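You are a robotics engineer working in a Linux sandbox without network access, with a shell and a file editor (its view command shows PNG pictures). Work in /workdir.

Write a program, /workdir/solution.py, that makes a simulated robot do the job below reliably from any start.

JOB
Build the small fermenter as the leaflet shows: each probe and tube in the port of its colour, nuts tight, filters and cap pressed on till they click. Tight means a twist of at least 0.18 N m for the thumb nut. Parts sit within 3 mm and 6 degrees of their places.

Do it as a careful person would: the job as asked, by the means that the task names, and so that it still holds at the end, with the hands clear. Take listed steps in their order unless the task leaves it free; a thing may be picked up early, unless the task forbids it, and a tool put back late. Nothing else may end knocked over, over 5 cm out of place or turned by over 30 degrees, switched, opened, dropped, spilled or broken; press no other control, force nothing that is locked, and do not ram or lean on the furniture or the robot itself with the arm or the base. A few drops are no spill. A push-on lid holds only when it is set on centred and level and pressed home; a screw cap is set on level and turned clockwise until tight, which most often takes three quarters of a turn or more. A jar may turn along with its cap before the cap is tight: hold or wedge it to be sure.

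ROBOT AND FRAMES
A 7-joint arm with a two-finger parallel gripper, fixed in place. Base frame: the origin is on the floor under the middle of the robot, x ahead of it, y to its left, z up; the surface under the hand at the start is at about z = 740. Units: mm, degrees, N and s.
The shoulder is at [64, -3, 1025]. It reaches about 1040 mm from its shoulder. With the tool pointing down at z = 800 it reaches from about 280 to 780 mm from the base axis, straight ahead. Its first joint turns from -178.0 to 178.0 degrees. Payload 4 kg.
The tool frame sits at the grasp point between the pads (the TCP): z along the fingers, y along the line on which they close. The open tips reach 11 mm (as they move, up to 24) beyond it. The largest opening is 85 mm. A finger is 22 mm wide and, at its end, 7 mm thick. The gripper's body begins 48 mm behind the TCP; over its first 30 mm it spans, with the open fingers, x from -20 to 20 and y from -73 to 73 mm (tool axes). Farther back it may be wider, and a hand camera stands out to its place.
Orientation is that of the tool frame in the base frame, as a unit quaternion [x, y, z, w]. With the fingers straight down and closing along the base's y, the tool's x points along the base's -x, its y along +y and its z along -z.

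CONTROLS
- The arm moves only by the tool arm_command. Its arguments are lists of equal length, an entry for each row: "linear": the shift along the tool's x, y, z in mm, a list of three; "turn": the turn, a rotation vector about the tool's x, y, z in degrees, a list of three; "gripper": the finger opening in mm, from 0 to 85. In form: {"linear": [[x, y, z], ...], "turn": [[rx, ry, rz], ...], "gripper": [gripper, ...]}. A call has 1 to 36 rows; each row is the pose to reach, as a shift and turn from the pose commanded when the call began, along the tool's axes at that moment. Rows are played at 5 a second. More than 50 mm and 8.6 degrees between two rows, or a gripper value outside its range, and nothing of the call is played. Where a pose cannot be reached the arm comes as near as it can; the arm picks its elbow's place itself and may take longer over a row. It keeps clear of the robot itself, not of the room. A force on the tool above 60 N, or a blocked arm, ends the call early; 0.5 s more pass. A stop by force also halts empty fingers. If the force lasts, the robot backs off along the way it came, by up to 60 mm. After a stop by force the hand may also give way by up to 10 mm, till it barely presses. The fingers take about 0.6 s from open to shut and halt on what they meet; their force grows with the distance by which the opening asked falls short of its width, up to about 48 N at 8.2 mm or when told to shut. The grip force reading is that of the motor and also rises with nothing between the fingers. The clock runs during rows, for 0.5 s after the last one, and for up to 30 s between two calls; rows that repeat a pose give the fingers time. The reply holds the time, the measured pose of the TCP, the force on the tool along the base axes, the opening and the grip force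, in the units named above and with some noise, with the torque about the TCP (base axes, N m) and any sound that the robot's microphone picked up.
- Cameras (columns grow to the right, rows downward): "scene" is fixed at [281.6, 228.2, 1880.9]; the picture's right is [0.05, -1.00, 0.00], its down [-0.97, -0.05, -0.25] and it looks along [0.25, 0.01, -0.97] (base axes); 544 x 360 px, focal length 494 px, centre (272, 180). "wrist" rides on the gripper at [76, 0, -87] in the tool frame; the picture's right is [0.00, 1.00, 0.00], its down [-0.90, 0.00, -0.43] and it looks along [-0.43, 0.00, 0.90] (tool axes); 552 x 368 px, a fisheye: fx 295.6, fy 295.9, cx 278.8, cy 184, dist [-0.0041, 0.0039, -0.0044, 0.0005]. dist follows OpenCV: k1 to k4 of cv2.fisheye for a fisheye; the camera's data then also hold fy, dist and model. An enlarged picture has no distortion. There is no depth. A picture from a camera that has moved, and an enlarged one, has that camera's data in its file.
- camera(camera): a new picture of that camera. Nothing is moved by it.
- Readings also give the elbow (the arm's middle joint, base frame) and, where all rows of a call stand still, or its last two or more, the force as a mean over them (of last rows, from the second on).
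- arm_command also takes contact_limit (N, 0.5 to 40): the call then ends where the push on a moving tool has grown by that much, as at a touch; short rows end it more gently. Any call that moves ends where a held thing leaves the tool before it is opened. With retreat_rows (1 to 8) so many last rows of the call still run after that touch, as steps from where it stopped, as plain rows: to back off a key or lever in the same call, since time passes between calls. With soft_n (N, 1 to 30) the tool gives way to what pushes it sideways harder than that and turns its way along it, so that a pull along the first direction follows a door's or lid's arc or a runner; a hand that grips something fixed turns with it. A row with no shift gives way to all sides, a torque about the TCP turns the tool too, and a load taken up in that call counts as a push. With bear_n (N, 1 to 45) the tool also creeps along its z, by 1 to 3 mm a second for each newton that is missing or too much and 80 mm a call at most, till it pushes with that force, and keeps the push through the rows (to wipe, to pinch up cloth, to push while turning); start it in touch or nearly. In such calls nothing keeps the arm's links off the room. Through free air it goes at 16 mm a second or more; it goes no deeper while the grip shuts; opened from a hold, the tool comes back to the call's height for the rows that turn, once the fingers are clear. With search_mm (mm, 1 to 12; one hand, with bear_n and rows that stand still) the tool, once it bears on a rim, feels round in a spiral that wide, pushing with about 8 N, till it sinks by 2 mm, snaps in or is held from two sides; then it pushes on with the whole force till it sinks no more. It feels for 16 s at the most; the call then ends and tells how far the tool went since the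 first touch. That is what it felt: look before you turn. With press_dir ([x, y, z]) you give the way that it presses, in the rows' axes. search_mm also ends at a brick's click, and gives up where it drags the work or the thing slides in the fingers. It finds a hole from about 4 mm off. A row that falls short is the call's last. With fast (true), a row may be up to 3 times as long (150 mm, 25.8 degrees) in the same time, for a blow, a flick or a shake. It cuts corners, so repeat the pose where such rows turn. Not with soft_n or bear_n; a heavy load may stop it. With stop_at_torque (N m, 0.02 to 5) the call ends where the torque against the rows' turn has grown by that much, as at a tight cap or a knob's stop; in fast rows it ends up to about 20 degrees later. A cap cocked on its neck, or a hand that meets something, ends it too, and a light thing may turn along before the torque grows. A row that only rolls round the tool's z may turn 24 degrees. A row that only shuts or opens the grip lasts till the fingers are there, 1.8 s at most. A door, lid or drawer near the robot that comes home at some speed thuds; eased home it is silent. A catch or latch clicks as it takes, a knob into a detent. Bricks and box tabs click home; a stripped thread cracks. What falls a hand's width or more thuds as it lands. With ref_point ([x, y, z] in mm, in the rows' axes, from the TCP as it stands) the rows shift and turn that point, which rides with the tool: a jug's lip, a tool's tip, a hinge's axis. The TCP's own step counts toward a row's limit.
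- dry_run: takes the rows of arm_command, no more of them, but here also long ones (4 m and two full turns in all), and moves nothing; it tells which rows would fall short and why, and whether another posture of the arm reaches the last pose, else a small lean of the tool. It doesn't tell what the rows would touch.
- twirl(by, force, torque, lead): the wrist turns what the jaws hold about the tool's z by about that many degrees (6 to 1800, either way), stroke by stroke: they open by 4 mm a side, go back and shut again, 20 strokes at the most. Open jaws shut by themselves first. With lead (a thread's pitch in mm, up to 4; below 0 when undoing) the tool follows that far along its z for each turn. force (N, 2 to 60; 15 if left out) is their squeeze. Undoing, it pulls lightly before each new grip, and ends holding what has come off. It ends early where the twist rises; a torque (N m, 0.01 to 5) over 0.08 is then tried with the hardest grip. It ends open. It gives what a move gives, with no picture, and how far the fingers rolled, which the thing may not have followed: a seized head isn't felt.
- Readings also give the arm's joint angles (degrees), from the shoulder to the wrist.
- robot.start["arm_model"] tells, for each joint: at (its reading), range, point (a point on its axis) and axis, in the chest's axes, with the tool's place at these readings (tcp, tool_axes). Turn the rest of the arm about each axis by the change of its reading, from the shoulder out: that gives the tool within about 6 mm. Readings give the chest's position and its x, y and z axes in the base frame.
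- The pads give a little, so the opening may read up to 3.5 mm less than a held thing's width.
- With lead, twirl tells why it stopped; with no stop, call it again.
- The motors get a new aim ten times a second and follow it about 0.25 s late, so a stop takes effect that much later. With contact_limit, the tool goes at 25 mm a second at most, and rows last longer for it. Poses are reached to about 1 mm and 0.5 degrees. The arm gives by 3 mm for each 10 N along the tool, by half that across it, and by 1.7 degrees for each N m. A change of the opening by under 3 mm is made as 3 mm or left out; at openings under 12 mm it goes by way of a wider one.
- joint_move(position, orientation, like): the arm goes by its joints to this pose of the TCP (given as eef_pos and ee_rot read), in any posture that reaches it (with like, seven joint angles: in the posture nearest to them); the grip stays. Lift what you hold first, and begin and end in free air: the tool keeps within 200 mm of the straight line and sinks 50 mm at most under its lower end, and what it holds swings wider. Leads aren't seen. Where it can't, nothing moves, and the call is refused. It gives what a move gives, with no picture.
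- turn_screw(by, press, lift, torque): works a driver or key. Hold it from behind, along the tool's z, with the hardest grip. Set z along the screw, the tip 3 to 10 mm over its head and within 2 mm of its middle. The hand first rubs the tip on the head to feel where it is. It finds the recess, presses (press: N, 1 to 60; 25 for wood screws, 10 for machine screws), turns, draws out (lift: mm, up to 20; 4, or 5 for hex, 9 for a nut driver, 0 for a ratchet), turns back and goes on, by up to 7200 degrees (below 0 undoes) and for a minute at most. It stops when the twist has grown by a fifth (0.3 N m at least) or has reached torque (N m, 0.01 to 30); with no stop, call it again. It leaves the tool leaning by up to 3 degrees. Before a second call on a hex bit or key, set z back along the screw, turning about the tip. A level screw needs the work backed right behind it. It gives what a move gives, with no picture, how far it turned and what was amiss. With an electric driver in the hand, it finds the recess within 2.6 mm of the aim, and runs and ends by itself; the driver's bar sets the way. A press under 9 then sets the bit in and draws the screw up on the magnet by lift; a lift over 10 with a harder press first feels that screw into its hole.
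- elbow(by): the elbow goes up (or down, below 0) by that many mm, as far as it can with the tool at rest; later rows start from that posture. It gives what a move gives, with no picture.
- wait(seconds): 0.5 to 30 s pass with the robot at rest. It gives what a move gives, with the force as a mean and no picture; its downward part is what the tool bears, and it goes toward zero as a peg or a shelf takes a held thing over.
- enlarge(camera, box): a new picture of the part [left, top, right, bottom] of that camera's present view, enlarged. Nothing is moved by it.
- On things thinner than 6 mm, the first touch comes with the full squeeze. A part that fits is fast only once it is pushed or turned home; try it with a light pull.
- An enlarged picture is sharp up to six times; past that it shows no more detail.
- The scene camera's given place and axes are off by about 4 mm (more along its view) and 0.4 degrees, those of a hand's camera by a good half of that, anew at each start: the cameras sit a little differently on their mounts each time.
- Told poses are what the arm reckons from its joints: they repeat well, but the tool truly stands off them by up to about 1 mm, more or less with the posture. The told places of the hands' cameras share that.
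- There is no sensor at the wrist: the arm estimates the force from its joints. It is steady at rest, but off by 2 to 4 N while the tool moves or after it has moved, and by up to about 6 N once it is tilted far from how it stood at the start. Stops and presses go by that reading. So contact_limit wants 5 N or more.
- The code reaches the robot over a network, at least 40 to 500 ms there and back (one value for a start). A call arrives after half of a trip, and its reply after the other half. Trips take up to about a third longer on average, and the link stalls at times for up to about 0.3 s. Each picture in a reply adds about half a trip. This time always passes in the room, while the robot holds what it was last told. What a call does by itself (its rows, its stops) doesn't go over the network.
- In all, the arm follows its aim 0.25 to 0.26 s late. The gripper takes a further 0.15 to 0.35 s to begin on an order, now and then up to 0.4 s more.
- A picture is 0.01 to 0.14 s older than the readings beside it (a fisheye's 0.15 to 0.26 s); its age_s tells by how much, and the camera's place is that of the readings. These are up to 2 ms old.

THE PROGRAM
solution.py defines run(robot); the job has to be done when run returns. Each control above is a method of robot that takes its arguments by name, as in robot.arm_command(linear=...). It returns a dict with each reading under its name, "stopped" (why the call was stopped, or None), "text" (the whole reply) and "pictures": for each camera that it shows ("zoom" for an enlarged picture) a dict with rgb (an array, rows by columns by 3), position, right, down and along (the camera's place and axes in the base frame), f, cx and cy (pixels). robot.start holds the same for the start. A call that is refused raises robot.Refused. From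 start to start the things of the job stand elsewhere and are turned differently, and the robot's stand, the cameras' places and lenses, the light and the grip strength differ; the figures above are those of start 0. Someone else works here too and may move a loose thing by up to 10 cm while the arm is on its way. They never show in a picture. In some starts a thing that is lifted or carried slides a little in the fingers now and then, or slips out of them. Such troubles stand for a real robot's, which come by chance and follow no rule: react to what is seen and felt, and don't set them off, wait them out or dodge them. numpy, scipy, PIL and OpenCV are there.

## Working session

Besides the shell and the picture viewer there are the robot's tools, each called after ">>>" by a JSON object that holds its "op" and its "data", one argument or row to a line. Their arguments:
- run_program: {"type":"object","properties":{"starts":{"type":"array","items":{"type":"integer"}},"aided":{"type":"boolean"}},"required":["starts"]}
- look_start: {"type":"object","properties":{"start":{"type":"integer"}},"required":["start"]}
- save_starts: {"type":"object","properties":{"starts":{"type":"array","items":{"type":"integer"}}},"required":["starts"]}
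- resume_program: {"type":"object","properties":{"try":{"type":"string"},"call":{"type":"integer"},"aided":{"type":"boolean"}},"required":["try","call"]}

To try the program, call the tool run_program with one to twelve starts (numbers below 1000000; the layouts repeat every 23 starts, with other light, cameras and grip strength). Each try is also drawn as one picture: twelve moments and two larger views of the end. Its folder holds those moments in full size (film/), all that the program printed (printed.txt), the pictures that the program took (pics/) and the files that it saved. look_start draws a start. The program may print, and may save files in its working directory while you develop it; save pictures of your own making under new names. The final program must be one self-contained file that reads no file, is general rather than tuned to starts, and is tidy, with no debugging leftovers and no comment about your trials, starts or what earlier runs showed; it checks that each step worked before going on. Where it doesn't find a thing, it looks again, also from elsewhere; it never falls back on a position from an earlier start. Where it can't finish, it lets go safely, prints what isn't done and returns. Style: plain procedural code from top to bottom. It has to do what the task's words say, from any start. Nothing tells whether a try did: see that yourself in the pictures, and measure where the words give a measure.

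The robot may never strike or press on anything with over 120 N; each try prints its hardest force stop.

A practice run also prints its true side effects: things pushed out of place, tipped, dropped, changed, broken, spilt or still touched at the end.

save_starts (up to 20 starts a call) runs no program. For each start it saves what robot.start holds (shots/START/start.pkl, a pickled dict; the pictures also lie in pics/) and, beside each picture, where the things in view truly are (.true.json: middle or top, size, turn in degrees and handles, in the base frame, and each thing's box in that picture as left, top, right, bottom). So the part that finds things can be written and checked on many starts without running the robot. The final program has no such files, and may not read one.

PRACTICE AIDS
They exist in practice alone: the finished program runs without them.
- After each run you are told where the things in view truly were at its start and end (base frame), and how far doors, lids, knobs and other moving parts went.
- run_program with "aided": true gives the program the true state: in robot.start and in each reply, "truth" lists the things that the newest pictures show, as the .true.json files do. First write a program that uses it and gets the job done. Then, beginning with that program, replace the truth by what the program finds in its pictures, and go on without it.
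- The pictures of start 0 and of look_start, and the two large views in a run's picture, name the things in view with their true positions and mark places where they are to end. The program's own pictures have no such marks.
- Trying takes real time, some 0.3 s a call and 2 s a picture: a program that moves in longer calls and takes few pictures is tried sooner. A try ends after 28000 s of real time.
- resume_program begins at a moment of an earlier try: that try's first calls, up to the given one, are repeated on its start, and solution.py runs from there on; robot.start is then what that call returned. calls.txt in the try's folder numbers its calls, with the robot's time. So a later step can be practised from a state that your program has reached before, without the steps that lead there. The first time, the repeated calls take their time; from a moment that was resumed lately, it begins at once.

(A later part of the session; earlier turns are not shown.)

View /workdir/v.png

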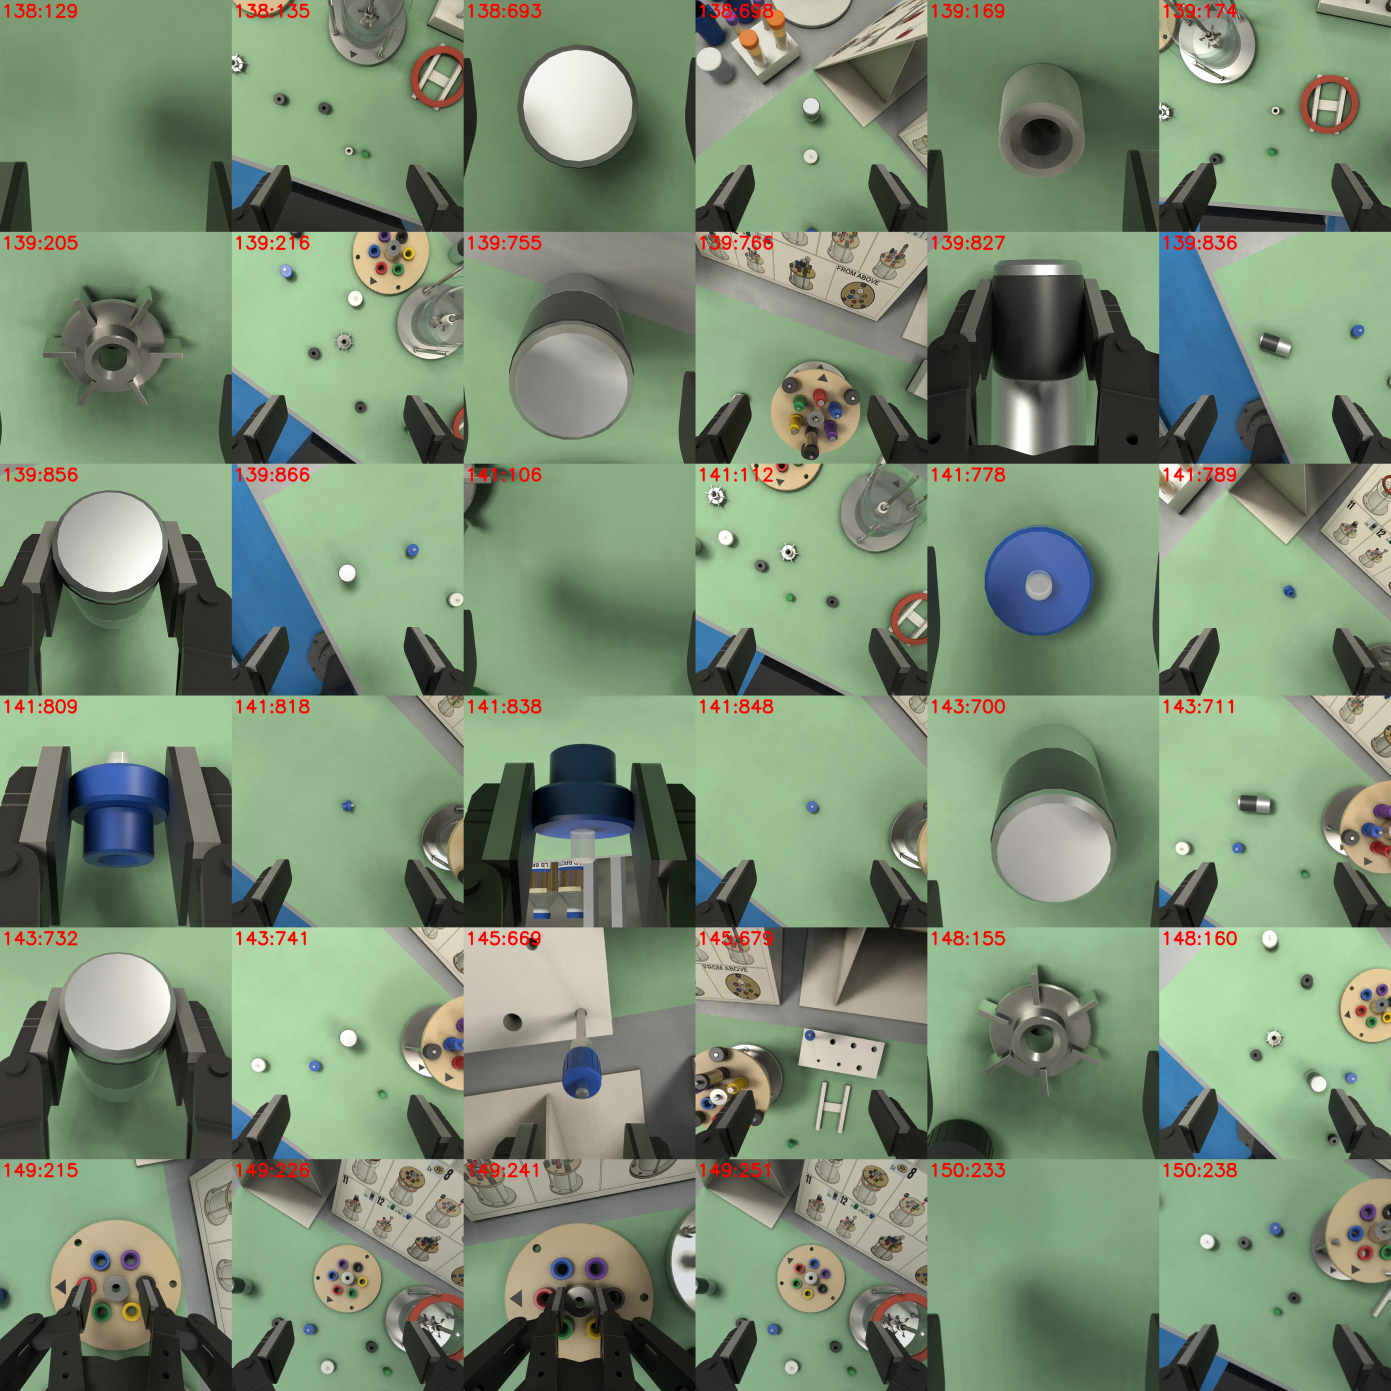

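```bash
cd /workdir && cmp solution.py backup/solution_run31.py && echo same_as_tested && python -m py_compile solution.py && echo compiles && wc -l solution.py && grep -nE "^(import|from) " solution.py && echo "--- file access / leftovers:" && grep -nE "open\(|np\.load|pickle|imread|imwrite|\.save\(|truth|TODO|debug" solution.py; echo "--- prints:"; grep -n "print(" solution.py
```

```text
same_as_tested
compiles
1785 solution.py
2:import functools
3:import itertools
5:import cv2
6:import numpy as np
7:from scipy.ndimage import grey_closing, grey_erosion
8:from scipy.optimize import least_squares
9:from scipy.spatial.transform import Rotation
--- file access / leftovers:
--- prints:
1719:        print("The %s went in by feel but was not made out on its seat." % step[0])
1773:        print("The hand could not be cleared away:", trouble)
1784:        print("Stopped, as %s. Not done: %s." % (trouble, ", ".join(step[0] for step in left)))
```

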